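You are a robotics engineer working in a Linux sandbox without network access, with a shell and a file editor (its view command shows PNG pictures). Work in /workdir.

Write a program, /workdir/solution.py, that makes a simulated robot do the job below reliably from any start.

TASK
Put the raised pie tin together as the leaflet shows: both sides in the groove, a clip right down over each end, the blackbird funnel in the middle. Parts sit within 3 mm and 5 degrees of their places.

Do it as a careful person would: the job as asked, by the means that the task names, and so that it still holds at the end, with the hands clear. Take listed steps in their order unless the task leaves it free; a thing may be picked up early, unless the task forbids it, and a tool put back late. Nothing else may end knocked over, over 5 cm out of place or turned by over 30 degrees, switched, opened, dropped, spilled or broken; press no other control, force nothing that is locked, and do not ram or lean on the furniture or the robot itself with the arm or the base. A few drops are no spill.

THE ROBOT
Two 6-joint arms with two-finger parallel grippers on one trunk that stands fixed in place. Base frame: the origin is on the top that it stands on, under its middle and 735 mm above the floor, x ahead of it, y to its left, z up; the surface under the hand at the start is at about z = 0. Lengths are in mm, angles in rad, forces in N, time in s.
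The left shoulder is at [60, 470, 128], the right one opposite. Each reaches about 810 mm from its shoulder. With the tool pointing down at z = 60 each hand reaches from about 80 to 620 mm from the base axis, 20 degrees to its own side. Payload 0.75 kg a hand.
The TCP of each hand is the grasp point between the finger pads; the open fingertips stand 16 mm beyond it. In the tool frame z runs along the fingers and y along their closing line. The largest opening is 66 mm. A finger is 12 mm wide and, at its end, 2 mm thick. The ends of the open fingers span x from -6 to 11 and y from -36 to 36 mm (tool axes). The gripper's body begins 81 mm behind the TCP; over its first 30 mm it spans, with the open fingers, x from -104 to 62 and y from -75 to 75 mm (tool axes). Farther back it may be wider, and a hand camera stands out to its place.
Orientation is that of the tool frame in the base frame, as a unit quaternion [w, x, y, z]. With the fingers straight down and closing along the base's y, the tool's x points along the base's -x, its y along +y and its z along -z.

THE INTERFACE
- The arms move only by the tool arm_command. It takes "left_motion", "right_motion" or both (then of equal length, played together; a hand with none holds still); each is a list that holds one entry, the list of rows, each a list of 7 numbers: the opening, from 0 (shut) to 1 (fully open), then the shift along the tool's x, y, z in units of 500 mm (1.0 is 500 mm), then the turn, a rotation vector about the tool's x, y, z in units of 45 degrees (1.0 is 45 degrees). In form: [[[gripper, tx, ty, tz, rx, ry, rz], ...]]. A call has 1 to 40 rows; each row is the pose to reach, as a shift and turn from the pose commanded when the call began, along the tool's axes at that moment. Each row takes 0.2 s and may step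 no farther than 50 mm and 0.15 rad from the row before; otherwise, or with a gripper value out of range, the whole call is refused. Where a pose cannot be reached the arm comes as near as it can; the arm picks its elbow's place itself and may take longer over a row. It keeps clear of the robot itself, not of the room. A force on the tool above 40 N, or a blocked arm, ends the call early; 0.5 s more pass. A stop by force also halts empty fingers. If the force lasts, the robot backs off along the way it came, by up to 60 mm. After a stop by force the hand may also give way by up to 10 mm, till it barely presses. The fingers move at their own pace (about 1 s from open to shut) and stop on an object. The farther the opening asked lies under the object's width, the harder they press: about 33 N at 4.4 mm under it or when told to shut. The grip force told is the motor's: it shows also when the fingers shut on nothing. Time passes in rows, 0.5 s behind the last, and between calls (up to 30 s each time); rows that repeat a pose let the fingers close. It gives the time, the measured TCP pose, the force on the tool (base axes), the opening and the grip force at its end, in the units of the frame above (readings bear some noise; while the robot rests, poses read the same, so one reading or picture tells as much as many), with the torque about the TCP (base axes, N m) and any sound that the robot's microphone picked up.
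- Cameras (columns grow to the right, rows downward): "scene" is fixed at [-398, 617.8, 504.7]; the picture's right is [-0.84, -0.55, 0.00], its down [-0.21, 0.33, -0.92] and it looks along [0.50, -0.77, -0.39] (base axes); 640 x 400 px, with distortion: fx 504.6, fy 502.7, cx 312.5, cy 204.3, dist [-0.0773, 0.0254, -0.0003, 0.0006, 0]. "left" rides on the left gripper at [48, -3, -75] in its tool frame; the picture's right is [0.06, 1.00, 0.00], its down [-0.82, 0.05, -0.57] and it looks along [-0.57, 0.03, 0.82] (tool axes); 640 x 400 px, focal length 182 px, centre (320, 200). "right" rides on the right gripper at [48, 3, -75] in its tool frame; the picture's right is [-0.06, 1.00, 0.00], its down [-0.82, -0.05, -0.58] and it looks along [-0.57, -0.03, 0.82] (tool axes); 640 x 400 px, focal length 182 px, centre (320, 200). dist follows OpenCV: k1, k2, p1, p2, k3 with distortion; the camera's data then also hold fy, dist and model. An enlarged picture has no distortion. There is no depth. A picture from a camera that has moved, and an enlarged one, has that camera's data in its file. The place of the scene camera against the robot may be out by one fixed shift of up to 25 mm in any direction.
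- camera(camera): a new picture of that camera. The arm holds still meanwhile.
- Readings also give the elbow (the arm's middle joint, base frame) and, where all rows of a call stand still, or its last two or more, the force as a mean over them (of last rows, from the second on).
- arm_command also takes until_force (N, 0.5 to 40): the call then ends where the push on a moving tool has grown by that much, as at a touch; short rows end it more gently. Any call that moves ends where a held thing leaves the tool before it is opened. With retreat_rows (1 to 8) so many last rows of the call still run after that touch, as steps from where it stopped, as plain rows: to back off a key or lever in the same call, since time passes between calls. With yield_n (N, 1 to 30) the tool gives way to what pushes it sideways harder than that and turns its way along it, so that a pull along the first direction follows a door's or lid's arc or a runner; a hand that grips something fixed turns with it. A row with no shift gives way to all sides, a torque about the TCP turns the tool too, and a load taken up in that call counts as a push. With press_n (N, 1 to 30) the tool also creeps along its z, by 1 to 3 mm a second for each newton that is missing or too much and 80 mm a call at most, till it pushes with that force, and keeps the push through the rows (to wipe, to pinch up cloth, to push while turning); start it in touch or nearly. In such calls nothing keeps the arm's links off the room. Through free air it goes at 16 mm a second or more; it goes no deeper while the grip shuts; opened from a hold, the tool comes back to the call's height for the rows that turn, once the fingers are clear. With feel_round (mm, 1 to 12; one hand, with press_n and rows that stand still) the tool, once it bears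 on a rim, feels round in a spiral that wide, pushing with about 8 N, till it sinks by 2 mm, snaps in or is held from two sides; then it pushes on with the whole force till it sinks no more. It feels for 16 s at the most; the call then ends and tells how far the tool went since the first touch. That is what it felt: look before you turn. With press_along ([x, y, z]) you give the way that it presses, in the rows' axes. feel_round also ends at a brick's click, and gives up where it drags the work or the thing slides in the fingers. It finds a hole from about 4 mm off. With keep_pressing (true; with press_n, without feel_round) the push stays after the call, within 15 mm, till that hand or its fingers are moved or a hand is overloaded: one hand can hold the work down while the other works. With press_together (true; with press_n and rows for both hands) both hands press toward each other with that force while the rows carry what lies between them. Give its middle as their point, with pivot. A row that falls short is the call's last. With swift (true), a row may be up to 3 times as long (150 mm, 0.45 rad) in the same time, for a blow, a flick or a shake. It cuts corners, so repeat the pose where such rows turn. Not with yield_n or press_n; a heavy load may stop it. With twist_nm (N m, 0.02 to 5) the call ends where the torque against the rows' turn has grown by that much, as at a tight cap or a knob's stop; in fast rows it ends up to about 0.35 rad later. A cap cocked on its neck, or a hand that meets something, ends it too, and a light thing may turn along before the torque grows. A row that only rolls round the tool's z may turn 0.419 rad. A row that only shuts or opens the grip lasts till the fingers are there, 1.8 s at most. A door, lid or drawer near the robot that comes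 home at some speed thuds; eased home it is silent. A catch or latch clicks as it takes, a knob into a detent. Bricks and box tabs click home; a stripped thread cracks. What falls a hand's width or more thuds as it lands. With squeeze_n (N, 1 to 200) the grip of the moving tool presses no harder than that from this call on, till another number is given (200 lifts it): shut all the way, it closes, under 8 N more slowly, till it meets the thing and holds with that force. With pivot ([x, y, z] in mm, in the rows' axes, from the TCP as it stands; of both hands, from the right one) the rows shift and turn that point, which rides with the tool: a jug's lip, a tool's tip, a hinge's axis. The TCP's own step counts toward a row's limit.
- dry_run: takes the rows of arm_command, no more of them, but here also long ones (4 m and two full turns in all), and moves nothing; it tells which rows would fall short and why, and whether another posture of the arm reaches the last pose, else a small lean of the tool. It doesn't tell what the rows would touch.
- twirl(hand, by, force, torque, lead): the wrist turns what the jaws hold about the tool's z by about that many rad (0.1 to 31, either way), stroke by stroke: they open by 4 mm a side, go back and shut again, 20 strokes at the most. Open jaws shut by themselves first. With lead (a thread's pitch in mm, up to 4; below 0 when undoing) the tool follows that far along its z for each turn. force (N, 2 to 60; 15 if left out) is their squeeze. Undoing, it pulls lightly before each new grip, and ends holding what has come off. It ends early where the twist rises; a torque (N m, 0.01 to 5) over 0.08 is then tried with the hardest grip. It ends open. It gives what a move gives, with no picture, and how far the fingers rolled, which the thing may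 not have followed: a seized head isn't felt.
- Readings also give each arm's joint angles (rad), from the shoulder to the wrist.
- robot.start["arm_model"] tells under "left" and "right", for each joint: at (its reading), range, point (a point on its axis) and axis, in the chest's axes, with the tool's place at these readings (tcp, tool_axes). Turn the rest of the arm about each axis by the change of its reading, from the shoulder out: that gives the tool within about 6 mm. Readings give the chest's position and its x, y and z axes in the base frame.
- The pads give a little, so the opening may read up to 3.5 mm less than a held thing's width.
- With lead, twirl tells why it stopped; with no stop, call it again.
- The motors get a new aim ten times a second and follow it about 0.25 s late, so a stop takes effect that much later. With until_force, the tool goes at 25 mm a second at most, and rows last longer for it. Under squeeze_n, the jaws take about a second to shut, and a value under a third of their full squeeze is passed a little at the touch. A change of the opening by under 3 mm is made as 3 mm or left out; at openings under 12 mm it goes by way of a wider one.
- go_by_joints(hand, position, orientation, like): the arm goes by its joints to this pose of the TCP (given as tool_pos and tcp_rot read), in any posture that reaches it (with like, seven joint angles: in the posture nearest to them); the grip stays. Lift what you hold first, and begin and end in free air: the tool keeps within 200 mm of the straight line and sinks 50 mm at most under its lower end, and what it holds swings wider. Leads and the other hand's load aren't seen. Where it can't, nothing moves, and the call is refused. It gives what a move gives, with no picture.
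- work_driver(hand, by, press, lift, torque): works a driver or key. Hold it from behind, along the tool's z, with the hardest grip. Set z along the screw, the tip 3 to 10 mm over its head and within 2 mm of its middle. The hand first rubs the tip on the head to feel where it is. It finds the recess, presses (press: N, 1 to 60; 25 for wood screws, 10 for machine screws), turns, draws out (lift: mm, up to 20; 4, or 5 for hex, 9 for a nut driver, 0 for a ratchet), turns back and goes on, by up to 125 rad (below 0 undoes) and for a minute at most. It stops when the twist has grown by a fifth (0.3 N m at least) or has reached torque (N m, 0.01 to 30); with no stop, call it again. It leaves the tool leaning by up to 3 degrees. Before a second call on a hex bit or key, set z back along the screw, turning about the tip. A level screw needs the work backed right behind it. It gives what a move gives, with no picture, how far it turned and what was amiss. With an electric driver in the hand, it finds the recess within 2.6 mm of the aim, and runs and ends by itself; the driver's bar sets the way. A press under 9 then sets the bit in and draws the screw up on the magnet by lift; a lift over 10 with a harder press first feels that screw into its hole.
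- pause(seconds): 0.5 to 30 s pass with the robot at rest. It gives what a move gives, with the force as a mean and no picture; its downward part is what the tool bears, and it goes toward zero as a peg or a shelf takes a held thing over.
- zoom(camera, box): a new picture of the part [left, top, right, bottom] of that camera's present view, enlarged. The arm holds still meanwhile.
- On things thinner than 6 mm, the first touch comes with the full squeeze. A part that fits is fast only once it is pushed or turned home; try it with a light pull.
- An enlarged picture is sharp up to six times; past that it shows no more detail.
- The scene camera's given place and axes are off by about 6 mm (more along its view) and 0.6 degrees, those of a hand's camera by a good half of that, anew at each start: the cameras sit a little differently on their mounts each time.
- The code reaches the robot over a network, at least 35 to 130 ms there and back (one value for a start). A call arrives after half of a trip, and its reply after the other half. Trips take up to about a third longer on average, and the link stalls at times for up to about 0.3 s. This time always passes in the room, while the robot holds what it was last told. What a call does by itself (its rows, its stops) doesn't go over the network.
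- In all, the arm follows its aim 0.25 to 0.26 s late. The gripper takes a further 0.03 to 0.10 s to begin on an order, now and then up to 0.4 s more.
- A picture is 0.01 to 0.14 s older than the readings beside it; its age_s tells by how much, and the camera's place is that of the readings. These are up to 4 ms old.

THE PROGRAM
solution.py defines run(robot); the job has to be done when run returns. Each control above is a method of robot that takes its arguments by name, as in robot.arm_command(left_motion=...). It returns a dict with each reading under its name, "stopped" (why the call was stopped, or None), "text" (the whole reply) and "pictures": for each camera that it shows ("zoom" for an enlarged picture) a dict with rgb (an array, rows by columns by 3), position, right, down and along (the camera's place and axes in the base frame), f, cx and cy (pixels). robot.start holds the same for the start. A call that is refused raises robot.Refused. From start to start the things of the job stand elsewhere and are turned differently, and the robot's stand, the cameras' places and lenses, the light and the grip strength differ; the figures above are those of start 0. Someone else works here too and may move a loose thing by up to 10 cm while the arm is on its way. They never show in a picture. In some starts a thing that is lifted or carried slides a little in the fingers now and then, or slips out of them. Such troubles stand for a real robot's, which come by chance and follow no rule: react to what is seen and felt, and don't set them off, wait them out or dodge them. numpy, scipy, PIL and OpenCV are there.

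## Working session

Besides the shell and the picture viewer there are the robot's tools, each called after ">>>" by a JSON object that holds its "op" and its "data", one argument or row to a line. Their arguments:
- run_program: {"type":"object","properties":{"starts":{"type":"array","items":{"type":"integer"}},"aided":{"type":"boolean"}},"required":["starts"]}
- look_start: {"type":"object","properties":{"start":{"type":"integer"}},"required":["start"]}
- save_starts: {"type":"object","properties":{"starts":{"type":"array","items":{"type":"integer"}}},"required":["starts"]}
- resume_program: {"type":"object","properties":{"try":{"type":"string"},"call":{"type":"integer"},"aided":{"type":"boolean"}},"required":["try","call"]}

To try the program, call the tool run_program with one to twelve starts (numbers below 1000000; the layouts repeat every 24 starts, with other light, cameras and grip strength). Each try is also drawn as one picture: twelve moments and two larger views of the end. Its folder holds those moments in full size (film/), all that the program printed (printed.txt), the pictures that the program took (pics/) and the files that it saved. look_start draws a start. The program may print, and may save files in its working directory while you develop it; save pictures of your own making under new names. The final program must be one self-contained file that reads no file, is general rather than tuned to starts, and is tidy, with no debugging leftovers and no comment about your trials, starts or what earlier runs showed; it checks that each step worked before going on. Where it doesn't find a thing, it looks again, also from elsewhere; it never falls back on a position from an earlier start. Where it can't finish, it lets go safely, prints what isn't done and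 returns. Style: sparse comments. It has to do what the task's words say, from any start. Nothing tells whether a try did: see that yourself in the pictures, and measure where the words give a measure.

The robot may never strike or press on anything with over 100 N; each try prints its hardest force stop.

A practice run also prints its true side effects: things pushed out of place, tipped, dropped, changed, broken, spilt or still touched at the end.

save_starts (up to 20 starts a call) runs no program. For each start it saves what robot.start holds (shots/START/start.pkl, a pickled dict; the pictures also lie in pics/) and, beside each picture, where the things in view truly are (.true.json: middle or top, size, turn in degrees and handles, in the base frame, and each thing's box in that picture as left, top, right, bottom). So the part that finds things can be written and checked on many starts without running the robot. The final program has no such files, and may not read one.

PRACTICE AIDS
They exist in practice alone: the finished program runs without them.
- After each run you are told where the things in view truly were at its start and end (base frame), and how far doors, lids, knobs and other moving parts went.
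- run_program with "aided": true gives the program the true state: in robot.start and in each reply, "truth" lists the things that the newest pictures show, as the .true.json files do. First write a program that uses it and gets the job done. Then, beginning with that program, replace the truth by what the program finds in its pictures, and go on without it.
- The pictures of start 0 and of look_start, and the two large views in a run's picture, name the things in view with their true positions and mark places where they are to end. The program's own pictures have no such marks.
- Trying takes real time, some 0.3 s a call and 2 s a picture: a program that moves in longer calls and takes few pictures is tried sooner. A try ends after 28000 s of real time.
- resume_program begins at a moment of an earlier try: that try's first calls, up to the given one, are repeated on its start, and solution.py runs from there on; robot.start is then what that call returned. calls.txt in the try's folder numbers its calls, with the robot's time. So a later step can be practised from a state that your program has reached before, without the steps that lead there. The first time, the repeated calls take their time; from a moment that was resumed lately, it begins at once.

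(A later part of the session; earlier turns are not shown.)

```bash
cd /workdir && ls && cat build.sh && wc -l src/*.py
```

```text
__pycache__
build.sh
dev
lay.py
mont.py
pics
pie.py
runs
shots
solution.py
src
src019
src021
start0
cd /workdir; cat src/p?.py > pie.py
  253 src/p1.py
  204 src/p2.py
  180 src/p3.py
  192 src/p4.py
  114 src/p5.py
  130 src/p6.py
  296 src/p7.py
  490 src/p8.py
 1859 total
```

```bash
cd /workdir && cat src/p8.py
```

```text
# ---------------------------------------------------------------- the job

SURVEY = [((280, 260, 275), 0, -4), ((220, 110, 265), 80, -4), ((240, 260, 275), 0, 14), ((185, 290, 265), 10, 31)]
STEPS = [(FUNNEL, "the funnel"), (SIDE, "the first side"), (SIDE, "the second side"),
         (CLIP, "the first clip"), (CLIP, "the second clip")]
ALLOWED = 3.0, 5.0


def report(*words):
    pass


def holds(hand, thing):
    least, most = HANDLING[thing.body].widths
    return least < hand.width < most


def near(A, B, shift, turning):
    return distance(A, B) < shift and np.linalg.norm(turn_vector(A[:3, :3].T @ B[:3, :3])) < turning * DEG


def corners(thing):
    return apply(thing.pose(), thing.body.corners)


class Job:
    def __init__(self, robot):
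        self.scene = Scene(robot)
        self.seated, self.tried = {}, []
        self.worker, self.goal, self.misses = None, None, 0

    # -------- moving

    def go(self, hand, path, pace=1.0, **options):
        reason = "no way there" if path is None else hand.follow(path, pace, **options)
        if hand.held and not holds(hand, hand.held):
            raise Trouble(f"the {hand.held.name} slipped out")
        if reason:
            raise Trouble(f"the {hand.name} hand stopped: {reason}")

    def park(self, hand):
        if np.abs(hand.q - home(hand)).max() > 0.1 and not hand.held:
            self.go(hand, Space(self.scene, hand).route(home(hand)))

    def travel(self, hand, T):
        goal = hand.joints(T)
        if goal is None:
            raise Trouble(f"out of the {hand.name} hand's reach")
        self.park(self.scene.other(hand))
        space, thing = Space(self.scene, hand), hand.held
        path = space.carry(goal) if thing else space.route(goal)
        if not thing or path is None:
            return self.go(hand, path)
        for leg in np.array_split(path, 1 + len(path) // 5):
            width = hand.width
            self.go(hand, leg, 0.7)
            if abs(hand.width - width) > 1:
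                if not self.look(hand, [thing], None)[thing]:
                    self.give_up_on(thing)
                raise Trouble(f"the {thing.name} has slid in the fingers")

    def glide(self, hand, T, pace=0.5, give=2, **options):
        path, other = straight(hand, hand.tool(), T, give), self.scene.other(hand)
        if path and min(gap(hand.bodies(q)[:6], other.bodies()[:6]) for q in path) < 28:
            self.park(other)
        self.go(hand, path, pace, **options)

    def settle(self, hand, T, points, tolerance):
        """Corrects the tool till points that ride with it are where they belong; the joints stick a little."""
        for k in range(10):
            miss = (apply(hand.tool(), points) - apply(T, points)) * [1, 1, 0.6]
            if np.linalg.norm(miss, axis=1).max() < tolerance * (1 + k / 5):
                report('   settle', k, miss.round(1).tolist())
                return
            self.glide(hand, T, 0.3)
        hand.rest()
        raise Trouble(f"the {hand.name} hand doesn't come to its place")

    def press(self, hand, T, push, step):
        """Brings the tool down to T in steps, with at most that push; returns the way that is left."""
        idle = min(hand.force[2], 6)
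        for _ in range(25):
            miss = T[:3, 3] - hand.tool()[:3, 3]
            left = -miss[2]
            report('   down', (-miss).round(1), hand.force)
            if left < 0.2 or hand.force[2] - idle > (push if left > 2 else 5):
                break
            aim = pose([*(0.6 * miss[:2]).clip(-1.5, 1.5), -np.clip(left, 1, step)]) @ hand.aim
            if hand.send([between(hand.aim, aim, 0.5), aim, aim]):
                break
        left = hand.tool()[2, 3] - T[2, 3]
        hand.rest()
        if not holds(hand, hand.held):
            raise Trouble(f"the {hand.held.name} slipped out")
        return left

    def withdraw(self, hand):
        """Draws a hand out from among the things, with what it holds unless that is seated."""
        thing = hand.held
        if thing in self.seated:
            self.release(hand, self.scene.base, self.seated[thing])
        elif thing and holds(hand, thing):
            handling = HANDLING[thing.body]
            rise = handling.staging(handling.places[0][0])[2, 3] - thing.pose()[2, 3]
            if rise > 2:
                self.glide(hand, raised(hand.tool(), rise), 0.3, 8, free=False)
            return
        elif thing:
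            hand.held = thing.parent = thing.link = None
        if distance(backed(hand.tool()), hand.tool()) > 5:
            self.glide(hand, hand.tool() @ pose(-3 * Z), 0.2, 3, free=False)
            self.glide(hand, backed(hand.tool()), 0.4, 15)
        if hand.opening < FULL_OPENING:
            hand.grip(FULL_OPENING)

    # -------- looking

    def survey(self, wander):
        """Pictures from above the table, from viewpoints that are scattered by wander."""
        scene, pictures = self.scene, []
        for views in (SURVEY[:1], SURVEY[1:]):
            for hand in scene.hands:
                for position, yaw, pitch in [] if hand.held else views:
                    x, y, z, turning, leaning = wander * scene.rng.uniform(-1, 1, 5) * [50, 60, 25, 40, 10]
                    goal = stance(hand, np.add(position, [x, y, z]), yaw + turning, pitch + leaning)
                    space = Space(scene, hand)
                    if hand.joints(hand.tool(goal)) is not None and space.clearance(goal) > 15:
                        if (path := space.route(goal, gaps=[TRAVEL_GAP])) is not None:
                            self.go(hand, path)
                            pictures.append(scene.shoot(hand))
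        return pictures

    def search(self):
        """Finds whatever isn't known to be somewhere."""
        scene = self.scene
        for wander in (0, 0.7, 1):
            missing = [thing for thing in scene.things if thing.link is None]
            if not set(missing) - {scene.leaflet}:
                return
            pictures = self.survey(wander)
            for thing in missing:
                if thing.body is not CLIP:
                    scene.locate(thing, pictures)
                elif thing.last is None and scene.holder.known():
                    thing.last = BLADES[scene.clips.index(thing)]
                    thing.put(scene.holder, thing.last, (1, 0.4, 0.3), 0.7)
            if scene.base in missing and scene.base.known() and len(pictures) > 6:
                scene.room[:, 1] = room_edge(pictures, -1), room_edge(pictures, 1)
            report('   searched', scene.room[:, 1], len(pictures), [(t.name, t.known()) for t in missing])
        for thing in scene.things:
            if thing.link is None and thing is not scene.leaflet:
                raise Trouble(f"can't find the {thing.name}")

    def look(self, hand, things, focus, earlier=None):
        picture, earlier = self.scene.shoot(hand, focus), [] if earlier is None else earlier
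        seen = {thing: self.scene.sight(picture, thing, earlier) for thing in self.scene.things if thing in things}
        earlier.append(picture)
        report('   look', hand.name, round(picture.f), *(f"{t.name}:{s}" for t, s in seen.items()))
        return seen

    def measure(self, hand, origin, thing, points, tolerance):
        """Looks from the hand, then from the other one, till the thing's points are known well enough."""
        scene, helper, used, pictures = self.scene, self.scene.other(hand), [], []
        verdicts = {t: [] for t in (thing, origin) if isinstance(t, Thing)}
        things = [thing] + [t.parent for t in verdicts if isinstance(t.parent, Thing)] + list(verdicts)
        if scene.base in things:
            things += [t for t in self.seated if t.body is SIDE]
        things = list(dict.fromkeys(things))
        for k in range(6):
            focus = corners(thing)
            if origin is scene.base:
                around_it = np.linalg.norm((corners(origin) - thing.pose()[:3, 3])[:, :2], axis=1)
                focus = np.vstack([focus, corners(origin)[around_it < (65 if thing.body is CLIP else 200)]])
            if k:
                self.go(helper, plan_view(scene, helper, origin, thing, points, things, focus, used))
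                used.append(helper.q)
            seen = self.look(helper if k else hand, things, focus, pictures)
            for t in verdicts:
                verdicts[t].append(seen[t])
            sigma = doubt(scene.graph.predict(origin.chain(), thing.chain())[1], points)
            report('   sigma', round(sigma, 2))
            unseen = [t for t in verdicts if True not in verdicts[t]]
            if not unseen and sigma < tolerance * (1 + k / 3):
                return
            for t in unseen:
                if verdicts[t].count(False) >= (3 if t.parent else 2):
                    self.give_up_on(t)
        raise Trouble(f"can't make out the {thing.name}")

    def give_up_on(self, thing):
        if thing.parent is self.scene.holder:
            thing = thing.parent
        if isinstance(thing.parent, Hand):
            thing.loosen(5, 5, np.clip(corners(thing)[:, 2].min(), 0, 30) if thing.body is FUNNEL else 0)
        else:
            thing.parent = thing.link = None
            self.seated.pop(thing, None)
        raise Trouble(f"the {thing.name} isn't where it was")

    # -------- taking

    def free_places(self, body):
        return [poses for poses in HANDLING[body].places if not any(P is Q for P in poses for Q in self.seated.values())]

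    def plan(self, things, places):
        """The easiest transfer that leaves one for the other thing too; else one by way of a resting place."""
        scene, base = self.scene, self.scene.base.pose()
        plans = {(thing, k): plan_transfer(scene, thing, thing.pose(), [base @ T for T in poses], self.tried)
                 for thing in things for k, poses in enumerate(places)}

        def cost(key):
            rest = [plan[0] for (thing, k), plan in plans.items() if thing is not key[0] and k != key[1]]
            return 1.1 * plans[key][0] + min(min(rest, default=0), 40)

        thing, k = min(plans, key=cost)
        if plans[thing, k][1]:
            return thing, *plans[thing, k][1:], (scene.base, places[k])
        for parent, poses in resting_places(scene, thing, [base @ T for poses in places for T in poses]):
            _, hand, grasp = plan_transfer(scene, thing, thing.pose(), [frame(parent) @ T for T in poses], self.tried)
            if hand:
                return thing, hand, grasp, (parent, poses)
        raise Trouble(f"no hand can move the {thing.name}")

    def approach(self, things, places):
        """Brings a hand over one of the things, till the plan fits what it sees there."""
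        scene = self.scene
        for _ in range(4):
            thing, hand, grasp, self.goal = self.plan(things, places)
            report(thing.name, hand.name, grasp[:3, 3].round(), round(np.arcsin(grasp[2, 0]) / DEG), self.goal[0] and self.goal[0].name)
            planned = thing.pose(), scene.base.pose()
            self.tried.append((hand, grasp))
            self.travel(hand, backed(planned[0] @ grasp))
            scene.review(scene.shoot(hand))
            report('   reviewed')
            if thing is scene.funnel and not scene.beak_known:
                scene.face_beak(scene.shoot(hand, corners(thing)))
            if all(near(A, B, 15, 8) for A, B in zip(planned, (thing.pose(), scene.base.pose()))):
                return hand, thing, grasp
            self.tried.pop()
        raise Trouble(f"the {thing.name} doesn't stay in its place")

    def pick(self, things, places):
        hand, thing, grasp = self.approach(things, places)
        handling = HANDLING[thing.body]
        self.measure(hand, hand, thing, grasp[None, :3, 3], 1.2)
        hand.grip(handling.approach)
        self.glide(hand, backed(thing.pose() @ grasp))
        self.glide(hand, thing.pose() @ grasp @ pose(-6 * Z), until_force=25)
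        if self.look(hand, [thing], corners(thing))[thing] is False and thing not in self.seated:
            raise Trouble(f"the {thing.name} isn't between the fingers")
        self.settle(hand, thing.pose() @ grasp, np.zeros((1, 3)), 1.0)
        if not straight(hand, hand.tool(), raised(hand.tool(), handling.lift), 4):
            raise Trouble(f"the {hand.name} hand couldn't lift the {thing.name}")
        miss = to_twist(inverse(hand.tool()) @ thing.pose() @ grasp)
        hand.grip(0)
        report('   gripped', hand.width, miss.round(2))
        if not holds(hand, thing):
            hand.grip(handling.approach)
            raise Trouble(f"the grip missed the {thing.name}")
        hand.renew()
        hand.held, self.worker, self.misses = thing, hand, 0
        thing.put(hand, from_twist(miss * [1, 0, 1, 0, 1, 0]) @ inverse(grasp), 1.5, 2)
        return hand

    def lift(self, hand):
        thing = hand.held
        self.seated.pop(thing, None)
        self.glide(hand, raised(hand.tool(), HANDLING[thing.body].lift), 0.3, 5, free=False)
        self.look(hand, [thing], corners(thing))
        report('   lifted', hand.width, (thing.link.value / spread(1, 1)).round(1))

    # -------- placing

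    def deliver(self, hand, onward=True):
        """Puts the load in its place, or else down where it can be taken anew."""
        scene, thing = self.scene, hand.held
        places = self.free_places(thing.body) if onward else []
        direct = [self.goal] + [(scene.base, poses) for poses in places] if onward and self.misses < 2 else []
        self.misses += 1
        resting = resting_places(scene, thing, [scene.base.pose() @ T for poses in places for T in poses])
        for parent, poses in itertools.chain(direct, resting):
            if (place := plan_delivery(scene, hand, parent, poses)) is not None:
                self.insert(hand, parent, place)
                return self.seat(hand, parent, place)
        raise Trouble(f"there is nowhere to put the {thing.name}")

    def mouth(self, thing, parent, place):
        """Where a part has to enter: a clip goes by the flanges of the two sides."""
        if thing.body is not CLIP or parent is not self.scene.base:
            return place @ pose(0.3 * Y * (thing.body is SIDE))
        offsets = [inverse(place) @ t.link.pose() @ inverse(P) @ place for t, P in self.seated.items() if t.body is SIDE]
        return place @ from_twist(np.mean([to_twist(T) for T in offsets], 0) * [0, 1, 0, 0, 0, 0.5])

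    def tool_for(self, hand, parent, T, height=0.0):
        return frame(parent) @ raised(T, height) @ inverse(hand.held.link.pose())

    def insert(self, hand, parent, place):
        """Carries the load over its place, lines it up and starts it in."""
        thing, origin = hand.held, parent or hand
        handling, entry = HANDLING[thing.body], HANDLING[thing.body].entry
        if thing.body is CLIP and parent is self.scene.base:
            origin = next(t for t in self.seated if t.body is SIDE)

        def over(height):
            return self.tool_for(hand, parent, self.mouth(thing, parent, place), height)

        report('   deliver', parent and parent.name, place[:3, 3].round())
        self.travel(hand, self.tool_for(hand, parent, handling.staging(place)))
        thing.loosen(1.0, 1.0)
        self.measure(hand, origin, thing, handling.points, 0.6)
        report('   staged', hand.width, (thing.link.value / spread(1, 1)).round(1))
        if hand.tool()[2, 3] < over(entry + 12)[2, 3]:
            raise Trouble(f"the {thing.name} hangs too low")
        if handling.aside:
            self.glide(hand, self.tool_for(hand, parent, place @ pose(4 * Y), entry + 12), 0.3)
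        self.glide(hand, over(entry + 4), 0.3)
        self.measure(hand, origin, thing, handling.points, 0.6)
        self.settle(hand, over(entry + 3), apply(thing.link.pose(), handling.points), 0.7)
        self.glide(hand, over(entry + 0.5), 0.15, free=False)
        if thing.body is CLIP:
            if self.press(hand, over(entry - 11), 12, 2.5) > 4:
                self.jammed(thing, parent)
            self.press(hand, self.tool_for(hand, parent, place, 24), 14, 4)
            self.shaken(thing, parent)
            self.measure(hand, parent, thing, thing.body.centre[None], 0.5)
            x, y, z = apply(inverse(frame(parent) @ place) @ thing.pose(), np.zeros(3))
            report('   midway', np.round([x, y, z], 1))
            if abs(x) > 5 or abs(y) > 5 or z > entry - 8:
                self.jammed(thing, parent)
            self.glide(hand, self.tool_for(hand, parent, place, min(z, 24) - 6), 0.15, free=False)

    def seat(self, hand, parent, place):
        """Presses the load home and lets go of it."""
        thing = hand.held
        clip = thing.body is CLIP
        if clip and parent is self.scene.base:
            self.seated[thing] = place
        T = self.tool_for(hand, parent, place, -0.8) if clip else self.tool_for(hand, parent, self.mouth(thing, parent, place))
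        left = self.press(hand, T, HANDLING[thing.body].push, 4 if clip else 2)
        report('   pressed', round(left, 1), self.offset(thing, parent, place))
        if left > 3 and not clip:
            self.jammed(thing, parent)
        self.release(hand, parent, place)
        self.withdraw(hand)

    def shaken(self, thing, parent):
        """Allows for what a touch may have moved."""
        if parent:
            parent.loosen(1.5, 1.0)
        for other in self.seated:
            if other.body is not FUNNEL and other is not thing:
                other.loosen(*HANDLING[other.body].play)
        if isinstance(thing.parent, Hand):
            thing.loosen(0.7, 0.7)

    def jammed(self, thing, parent):
        self.shaken(thing, parent)
        thing.loosen(2, 2)
        raise Trouble(f"the {thing.name} doesn't go in")

    def release(self, hand, parent, place):
        thing, handling = hand.held, HANDLING[hand.held.body]
        T = inverse(frame(parent) @ place) @ thing.pose()
        x, y, z = apply(T, SLOT_DEPTH * Z) - SLOT_DEPTH * Z
        hand.grip(handling.release)
        hand.held = None
        hand.renew()
        upright = pose((x, y / 2, max(z, 0)), rot_z(heading(T)))
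        thing.put(parent, place @ upright if thing.body is CLIP else place, *handling.play)
        if parent is self.scene.base:
            self.seated[thing] = place
        self.shaken(thing, parent)

    def offset(self, thing, parent, place):
        T = inverse(frame(parent) @ place) @ thing.pose()
        return np.r_[apply(T, thing.body.centre) - thing.body.centre, to_twist(T)[3:] / DEG].round(1)

    # -------- checking

    def sits(self, thing, shift, turning):
        middle = pose(thing.body.centre)
        return near(self.seated[thing] @ middle, thing.link.pose() @ middle, shift, turning)

    def inspect(self, thing):
        """Whether a seated part sits well; one that seems not to is measured more closely."""
        points = thing.body.centre + 25 * circle(4)
        for tolerance in (0.8, 0.4):
            if thing.body is FUNNEL:
                self.look(self.worker, [thing], corners(thing))
            self.measure(self.worker, self.scene.base, thing, points, tolerance)
            report('   result', thing.name, self.offset(thing, self.scene.base, self.seated[thing]))
            if self.sits(thing, *HANDLING[thing.body].limits):
                return True
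        return False

    def check(self, thing):
        """Seats a part again till it sits well."""
        for _ in range(2):
            if self.inspect(thing):
                return
            place = self.seated[thing]
            hand = self.pick([thing], [[place]])
            if thing.body is CLIP:
                self.reseat(hand, place)
            else:
                self.lift(hand)
                self.deliver(hand)
                if thing not in self.seated:
                    return
        if not self.inspect(thing) and not self.sits(thing, *ALLOWED):
            raise Trouble(f"the {thing.name} doesn't sit in its place")

    def reseat(self, hand, place):
        base, thing = self.scene.base, hand.held
        self.measure(hand, base, thing, thing.body.centre[None], 0.5)
        height = (inverse(base.pose() @ place) @ thing.pose())[2, 3]
        self.glide(hand, self.tool_for(hand, base, place, max(height, 6)), 0.15, free=False)
        report('   raised', hand.force)
        self.shaken(thing, base)
        self.measure(hand, base, thing, thing.body.centre[None], 0.5)
        report('   midway', self.offset(thing, base, place), *(self.offset(t, base, P) for t, P in self.seated.items() if t.body is SIDE))
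        self.seat(hand, base, place)

    # -------- the steps

    def fit(self, body, count):
        """Goes on with a step till so many parts of this kind are seated and checked."""
        for _ in range(5):
            self.search()
            kind = [thing for thing in self.scene.things if thing.body is body]
            if sum(thing in self.seated for thing in kind) < count:
                hand = next((hand for hand in self.scene.hands if hand.held), None)
                if hand is None:
                    hand = self.pick([thing for thing in kind if thing not in self.seated], self.free_places(body))
                    self.lift(hand)
                self.deliver(hand)
            if sum(thing in self.seated for thing in kind) >= count:
                newest = list(self.seated)[-1]
                self.check(newest)
                if newest in self.seated:
                    return self.tried.clear()
        raise Trouble("it doesn't get to its place")

    def check_all(self):
        for thing in reversed(list(self.seated)[:-1]):
            if thing.body is CLIP:
                self.check(thing)
            elif not self.sits(thing, *ALLOWED) and not self.inspect(thing) and not self.sits(thing, *ALLOWED):
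                raise Trouble(f"the {thing.name} doesn't sit in its place")

    def clear_hands(self):
        for hand in self.scene.hands:
            if hand.held and self.misses < 9:
                self.misses += 3
                self.deliver(hand, onward=False)
            elif hand.held:
                self.press(hand, raised(hand.tool(), -corners(hand.held)[:, 2].min()), 10, 6)
                hand.grip(HANDLING[hand.held.body].release)
                self.withdraw(hand)
        for hand in self.scene.rng.permutation(self.scene.hands):
            self.park(hand)

    def attempt(self, name, action, *arguments):
        for _ in range(7):
            try:
                for hand in self.scene.hands:
                    self.withdraw(hand)
                action(*arguments)
                return True
            except (Trouble, self.scene.robot.Refused) as trouble:
                report('TROUBLE', trouble)
                print(f"{name}: {trouble}")
        return False

    def assemble(self):
        for k, (body, name) in enumerate(STEPS):
            if not self.attempt(name, self.fit, body, sum(b is body for b, _ in STEPS[:k + 1])):
                print("Not done:", ", ".join(name for _, name in STEPS[k:]))
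                break
        else:
            if not self.attempt("the whole tin", self.check_all) or len(self.seated) < len(STEPS):
                print("Not done: a part doesn't sit in its place")
        if not self.attempt("clearing the hands", self.clear_hands):
            print("Not done: the hands aren't clear")


def run(robot):
    Job(robot).assemble()
```

```bash
cd /workdir && cat src/p1.py src/p3.py
```

```text
"""Assembles the raised pie tin in the leaflet's order: funnel, two sides, two clips.

The hand cameras fit edge models of the parts. The same fits calibrate the soft arms.
Lengths are in mm, angles in rad, poses are 4 x 4 matrices, twists are (shift, turn).
"""
import itertools

import cv2
import numpy as np
from scipy.linalg import block_diag
from scipy.ndimage import gaussian_filter1d
from scipy.spatial import ConvexHull
from scipy.spatial.transform import Rotation

DEG = np.pi / 180
X, Y, Z = np.eye(3)
DOWN = np.diag([-1.0, 1.0, -1.0])


class Trouble(Exception):
    """A step didn't work."""


# ---------------------------------------------------------------- geometry

def unit(v):
    return v / (np.linalg.norm(v, axis=-1, keepdims=True) + 1e-12)


def turn(vector):
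    return cv2.Rodrigues(np.asarray(vector, float))[0]


def turn_vector(R):
    sine = np.array([R[2, 1] - R[1, 2], R[0, 2] - R[2, 0], R[1, 0] - R[0, 1]]) / 2
    cosine = (np.trace(R) - 1) / 2
    if cosine < -0.99:
        return cv2.Rodrigues(np.ascontiguousarray(R))[0].ravel()
    return unit(sine) * np.arctan2(np.linalg.norm(sine), cosine)


def rot_y(angle):
    c, s = np.cos(angle), np.sin(angle)
    return np.array([[c, 0, s], [0, 1, 0], [-s, 0, c]])


def rot_z(angle):
    c, s = np.cos(angle), np.sin(angle)
    return np.array([[c, -s, 0], [s, c, 0], [0, 0, 1]])


def pose(position=(0, 0, 0), R=None):
    T = np.eye(4)
    T[:3, 3] = position
    if R is not None:
        T[:3, :3] = R
    return T


def inverse(T):
    return pose(-T[:3, 3] @ T[:3, :3], T[:3, :3].T)


def apply(T, points):
    return np.asarray(points, float) @ T[:3, :3].T + T[:3, 3]


def from_twist(twist):
    return pose(twist[:3], turn(twist[3:]))


def to_twist(T):
    return np.concatenate([T[:3, 3], turn_vector(T[:3, :3])])


def adjoint(T):
    (x, y, z), R = T[:3, 3], T[:3, :3]
    A = np.zeros((6, 6))
    A[:3, :3] = A[3:, 3:] = R
    A[:3, 3:] = np.array([[0, -z, y], [z, 0, -x], [-y, x, 0]]) @ R
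    return A


def distance(A, B):
    return np.linalg.norm(A[:3, 3] - B[:3, 3])


def tilt(T):
    return np.arccos(np.clip(T[2, 2], -1, 1))


def heading(T):
    return np.arctan2(T[1, 0] - T[0, 1], T[0, 0] + T[1, 1])


def spread(shift, turning):
    return np.concatenate([np.broadcast_to(shift, 3), np.broadcast_to(turning, 3) * DEG]).astype(float)


def between(A, B, share):
    return A @ from_twist(share * to_twist(inverse(A) @ B))


# ---------------------------------------------------------------- arms

UPPER_ARM, FOREARM, HAND = np.hypot(300, 60), 300.0, 199.75
BEND = np.arctan2(60, 300)
LOWEST = np.array([-2.9, -1.2, 0.40, -2.9, 0.30, -2.95])
HIGHEST = np.array([2.9, 1.18, 2.95, 2.9, 2.13, 2.95])
SLACK = np.array([0.7, 1.0, 1.2, 2.0, 2.0, 2.5]) / 1000
FULL_OPENING = 66.0


class Arm:
    """Kinematics and motion of one arm, in the joint angles that its motors read."""

    def __init__(self, robot, name):
        self.robot, self.name = robot, name
        self.side = 1 if name == "left" else -1
        self.shoulder = np.array([60, 470 * self.side, 128.0])
        self.opening = FULL_OPENING
        self.friction = np.array([[0, 0, -2, 0, -9, 0], [5, 8, 5, 2, 2.5, 4]]).T / 1000
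        self.doubt = np.tile(np.diag([0.004, 0.002]) ** 2, (6, 1, 1))
        self.read(robot.start)
        self.aim = self.forward(self.q + self.lead(self.q, 0))

    def frames(self, q):
        upper = rot_z(q[0])
        fore = upper @ rot_y(q[1] + q[2])
        cuff = fore @ rot_z(q[3])
        R = cuff @ rot_y(q[4]) @ rot_z(q[5])
        elbow = self.shoulder + UPPER_ARM * (upper @ rot_y(q[1] + BEND))[:, 2]
        wrist = elbow + FOREARM * fore[:, 2]
        axes = np.array([Z, upper[:, 1], upper[:, 1], fore[:, 2], cuff[:, 1], R[:, 2]])
        origins = np.array([self.shoulder, self.shoulder, elbow, wrist, wrist, wrist])
        return axes, origins, pose(wrist + HAND * R[:, 2], R)

    def forward(self, q):
        return self.frames(q)[2]

    def backward(self, T):
        wrist = T[:3, 3] - HAND * T[:3, 2] - self.shoulder
        reach = np.linalg.norm(wrist)
        slope = np.arctan2(np.hypot(*wrist[:2]), wrist[2])
        excess = UPPER_ARM ** 2 - FOREARM ** 2
        upper = slope - np.arccos(min(1, (reach ** 2 + excess) / (2 * UPPER_ARM * reach))) - BEND
        fore = slope + np.arccos(np.clip((reach ** 2 - excess) / (2 * FOREARM * reach), -1, 1))
        azimuth = np.arctan2(wrist[1], wrist[0])
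        M = (rot_z(azimuth) @ rot_y(fore)).T @ T[:3, :3]
        return np.array([azimuth, upper, fore - upper, np.arctan2(M[1, 2], M[0, 2]),
                         np.arccos(np.clip(M[2, 2], -1, 1)), np.arctan2(M[2, 1], -M[2, 0])])

    def gravity(self, q):
        """The joints' load from the arm's own weight, in rough units."""
        axes, origins, T = self.frames(q)
        palm = origins[3] + 100 * T[:3, 2]
        load = np.zeros(6)
        for mass, point, joints in ((0.7, origins[2], 2), (0.7, origins[3], 3), (0.6, palm, 6),
                                    (0.3, palm - 50 * T[:3, 0], 6)):
            lever = point - origins[:joints]
            load[:joints] += mass * (lever[:, 0] * axes[:joints, 1] - lever[:, 1] * axes[:joints, 0])
        return load / 1000

    def band(self, q):
        return np.array([1, 0.33 + 1.1 * self.gravity(q)[1], 1, 1, 1, 1])

    def lead(self, q, heading):
        """How far the command is ahead of joints that have last moved that way."""
        sag = np.array([0, -0.02 * self.gravity(q)[1], 0, 0, 0, 0])
        return sag + self.friction[:, 0] + self.friction[:, 1] * self.band(q) * heading

    def learn(self, heading, travel):
        """Kalman update of each joint's offset and friction from where it came to rest."""
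        self.doubt[:, 0, 0] += 0.0004 ** 2 + (0.004 * min(travel, 1)) ** 2
        surprise = self.backward(self.aim) - self.q - self.lead(self.q, heading)
        for j in np.flatnonzero(heading):
            H = np.array([1, self.band(self.q)[j] * heading[j]])
            gain = self.doubt[j] @ H / (H @ self.doubt[j] @ H + 0.002 ** 2)
            self.friction[j] += gain * np.clip(surprise[j], -0.012, 0.012)
            self.doubt[j] -= np.outer(gain, H @ self.doubt[j])
        self.friction[:, 1] = np.maximum(self.friction[:, 1], 0.001)

    def read(self, reply):
        R = Rotation.from_quat(np.roll(reply[self.name + "_tcp_rot"], -1)).as_matrix()
        self.q = self.backward(pose(reply[self.name + "_tool_pos"], R))
        self.width = reply[self.name + "_grip_width"]
        self.force = np.array(reply[self.name + "_contact_force"])

    def send(self, aims, **options):
        """Plays commanded poses; returns why the robot cut them short, or None."""
        while aims:
            twists = [to_twist(inverse(self.aim) @ T) for T in aims[:40]]
            rows = [[self.opening / FULL_OPENING, *(t[:3] / 500), *(t[3:] / (45 * DEG))]
                    for t in itertools.takewhile(lambda t: np.linalg.norm(t[3:]) < 2.8, twists)]
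            motion = {self.name + "_motion": [np.array(rows).tolist()]}
            reply = self.robot.arm_command(**motion, **options)
            self.aim, aims = aims[len(rows) - 1], aims[len(rows):]
            self.read(reply)
            reason = reply["stopped"] or ("out of reach" if "out of reach" in reply["text"] else None)
            if reason:
                self.rest()
                return reason
        return None

    def rest(self):
        """Commands the pose that the arm has: that takes the load off it and makes the command known."""
        reply = self.robot.pause(seconds=0.5)
        self.read(reply)
        self.aim = self.forward(self.q + self.lead(self.q, 0))
        orientation = np.roll(Rotation.from_matrix(self.aim[:3, :3]).as_quat(), 1)
        try:
            self.read(self.robot.go_by_joints(hand=self.name, position=self.aim[:3, 3].tolist(),
                                              orientation=orientation.tolist(),
                                              like=list(reply[self.name + "_joint angles"])))
        except self.robot.Refused:
            self.doubt[:, 0, 0] += 0.008 ** 2

    def timed(self, path, pace):
        """Spaces rows along a joint path, easing in and out."""
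        path = np.array([self.q, *path])
        poses = [self.forward(q) for q in path]
        legs = [max(distance(A, B) / 28, np.abs(b - a).max() / 0.1, np.abs(b - a).sum() / 0.2,
                    np.linalg.norm(turn_vector(A[:3, :3].T @ B[:3, :3])) / 0.1, 1e-9)
                for a, b, A, B in zip(path, path[1:], poses, poses[1:])]
        along = np.concatenate([[0], np.cumsum(legs)]) / pace
        for count in itertools.count(2):
            k = np.arange(count)
            speed = np.minimum(1, np.minimum((k + 1) / 3, (count - k - 0.5) / 4))
            if speed.sum() >= along[-1]:
                break
        marks = np.cumsum(speed) / speed.sum() * along[-1]
        return np.stack([np.interp(marks, along, joint) for joint in path.T], 1)

    def follow(self, path, pace=1.0, free=True, **options):
        """Moves along a joint path, leading each joint by its friction and sag."""
        start = anchor = self.q
        strain = self.backward(self.aim) - start - self.lead(start, 0)
        resting = np.clip(strain / (self.friction[:, 1] * self.band(start)), -2, 2)
        heading, aims = np.zeros(6), []
        for q in self.timed(path, pace):
            moving = np.abs(q - anchor) > SLACK
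            heading = np.where(moving, np.sign(q - anchor), heading)
            anchor = np.where(moving, q, anchor)
            goal = np.where(heading == 0, start, q)
            aims.append(self.forward(goal + self.lead(q, np.where(heading == 0, resting, heading))))
        reason = self.send(aims + [aims[-1]] * 2, **options)
        if free and not reason:
            self.learn(heading, np.linalg.norm(self.q - start))
        return reason

    def grip(self, opening):
        self.opening = opening
        self.send([self.aim] * 4)


# ---------------------------------------------------------------- estimation

class Unknown:
    """Numbers that the graph estimates; their prior is zero."""

    def __init__(self, graph, sigma):
        self.value, self.sigma = np.zeros(len(sigma)), np.asarray(sigma, float)
        self.index = graph.add(self)


class Link(Unknown):
    """An uncertain pose in a chain of poses; it gives along and about the pivot's axes."""

    def __init__(self, graph, prior, sigma, pivot=None):
        super().__init__(graph, sigma)
        self.pivot = prior if pivot is None else pivot
        self.rest = inverse(self.pivot) @ prior

    def pose(self):
        return self.pivot @ from_twist(self.value) @ self.rest

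    def extend(self, T):
        T = T @ self.pivot @ from_twist(self.value)
        return T @ self.rest, adjoint(T)


class Stance:
    """The start of a chain: a hand at given joint readings."""

    def __init__(self, hand, q):
        self.hand, self.q, self.load, self.index = hand, q, hand.gravity(q), hand.errors.index

    def extend(self, _):
        axes, origins, T = self.hand.frames(self.q + self.hand.error(self.load))
        twists = np.hstack([np.cross(origins, axes), axes]).T
        return T, np.hstack([twists, twists * self.load])


def chain_pose(chain):
    T = np.eye(4)
    for element in chain:
        T = element.extend(T)[0]
    return T


class Graph:
    """Least squares over the arms' errors and the things' poses, from all sightings."""

    def __init__(self):
        self.unknowns, self.sightings, self.covariance = [], [], np.zeros((0, 0))

    def add(self, unknown):
        first = len(self.covariance)
        self.covariance = block_diag(self.covariance, np.diag(unknown.sigma ** 2))
        self.unknowns.append(unknown)
        return slice(first, len(self.covariance))

    def drop_last(self):
        first = self.unknowns.pop().index.start
        self.covariance = self.covariance[:first, :first]

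    def relative(self, origin, target):
        """The pose of one chain's end from the other's, and its derivative in the target's frame."""
        ends, J = [], np.zeros((6, len(self.covariance)))
        for chain, sign in ((origin, -1), (target, 1)):
            T = np.eye(4)
            for element in chain:
                T, columns = element.extend(T)
                J[:, element.index] += sign * columns
            ends.append(T)
        return inverse(ends[0]) @ ends[1], adjoint(inverse(ends[1])) @ J

    def predict(self, origin, target):
        T, J = self.relative(origin, target)
        return T, J @ self.covariance @ J.T

    def solve(self, rounds=2):
        sigma = np.concatenate([u.sigma for u in self.unknowns])
        for _ in range(rounds):
            rows, misses = [np.diag(1 / sigma)], [np.concatenate([u.value for u in self.unknowns]) / sigma]
            for camera, target, match in self.sightings:
                T, J = self.relative(camera, target)
                miss = match.weights @ to_twist(inverse(match.T) @ T) + match.miss
                trust = 1 if match.fresh else (1 + (miss @ miss / 25) ** 2) ** -0.25
                rows.append(trust * match.weights @ J)
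                misses.append(trust * miss)
            A = np.vstack(rows) * sigma
            self.covariance = np.linalg.inv(A.T @ A) * np.outer(sigma, sigma)
            step = -self.covariance @ (np.concatenate(misses) @ A / sigma)
            for u in self.unknowns:
                u.value = u.value + step[u.index]
            for _, _, match in self.sightings:
                match.fresh = False


class Hand(Arm):
    """An arm with its calibration: true poses instead of read ones."""

    def __init__(self, robot, name, graph):
        super().__init__(robot, name)
        self.graph, self.held, self.tint = graph, None, np.array([75.0, 100.0, 130.0])
        self.errors = Unknown(graph, [0.015, 0.02, 0.02, 0.05, 0.05, 0.05, 1e-3, 0.02, 0.025, 0.08, 0.08, 0.05])
        data = robot.start["pictures"][name]
        left, _, right = np.linalg.svd(np.stack([data["right"], data["down"], data["along"]], 1))
        camera = pose(data["position"], left @ right)
        self.mount = Link(graph, inverse(self.forward(self.q)) @ camera, spread((2.4, 2.4, 4.5), 0.4))
        self.renew()

    def renew(self):
        """Allows for a new small error, as after a long move or a change of load."""
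        self.drift, self.drift_q = Link(self.graph, np.eye(4), spread(0.3, 0.08)), self.q

    def follow(self, path, pace=1.0, free=True, **options):
        reason = super().follow(path, pace, free, **options)
        if np.linalg.norm(self.q - self.drift_q) > 0.6:
            self.renew()
        return reason

    def error(self, load):
        return self.errors.value[:6] + self.errors.value[6:] * load

    def chain(self):
        return [Stance(self, self.q), self.drift]

    def tool(self, q=None):
        q = self.q if q is None else q
        return self.forward(q + self.error(self.gravity(q))) @ self.drift.pose()

    def joints(self, T):
        """The readings at which the tool truly has this pose, or None."""
        true = self.backward(T @ inverse(self.drift.pose()))
        q = true - self.error(self.gravity(true - self.error(self.gravity(true))))
        return q if (q > LOWEST).all() and (q < HIGHEST).all() and true[2] > BEND + 0.05 else None

    def bodies(self, q=None, opening=None):
        """The two fingers, palm, camera, forearm, upper arm and pedestal."""
        q = self.q if q is None else q
        opening = self.width if opening is None else opening
        origins, T = self.frames(q)[1], self.tool(q)
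        parts = [(FINGERS[s], T @ pose(s * opening / 2 * Y)) for s in (-1, 1)] + [(PALM, T), (LENS, T)]
        for limb, origin, pitch in zip(LIMBS, origins[2:0:-1], (q[1] + q[2], q[1])):
            parts.append((limb, pose(origin, rot_z(q[0]) @ rot_y(pitch))))
        return parts + [(PEDESTAL, pose(self.shoulder * [1, 1, 0]))]


class Thing:
    """A thing on the table (no parent), on another thing or in a hand."""

    def __init__(self, name, body, graph):
        self.name, self.body, self.graph = name, body, graph
        self.parent = self.link = self.last = None

    def put(self, parent, T, shift, turning):
        """Gives it a new pose on its parent, uncertain by so many mm and degrees."""
        pivot, sigma = pose(apply(T, self.body.centre)), spread(shift, turning)
        if parent is None:
            sigma[2:5] = spread(0.02, 0.01)[2:5]
        elif isinstance(parent, Hand):
            pivot, sigma = np.eye(4), sigma * [1, 0.5, 1, 0.6, 1.6, 0.6]
            if self.body is CLIP:  # the pads keep its flats square
                sigma[[1, 3, 5]] = spread(0.3, 0.5)[[1, 3, 5]]
        self.parent, self.link = parent, Link(self.graph, T, sigma, pivot)

    def loosen(self, shift, turning, drop=0.0):
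        self.put(self.parent, self.link.pose() @ pose(-drop * self.pose()[2, :3]), shift, turning)

    def chain(self):
        return (self.parent.chain() if self.parent else []) + [self.link]

    def known(self):
        return self.link is not None and (not isinstance(self.parent, Thing) or self.parent.known())

    def pose(self):
        return chain_pose(self.chain())


def frame(parent):
    return parent.pose() if parent else np.eye(4)
```

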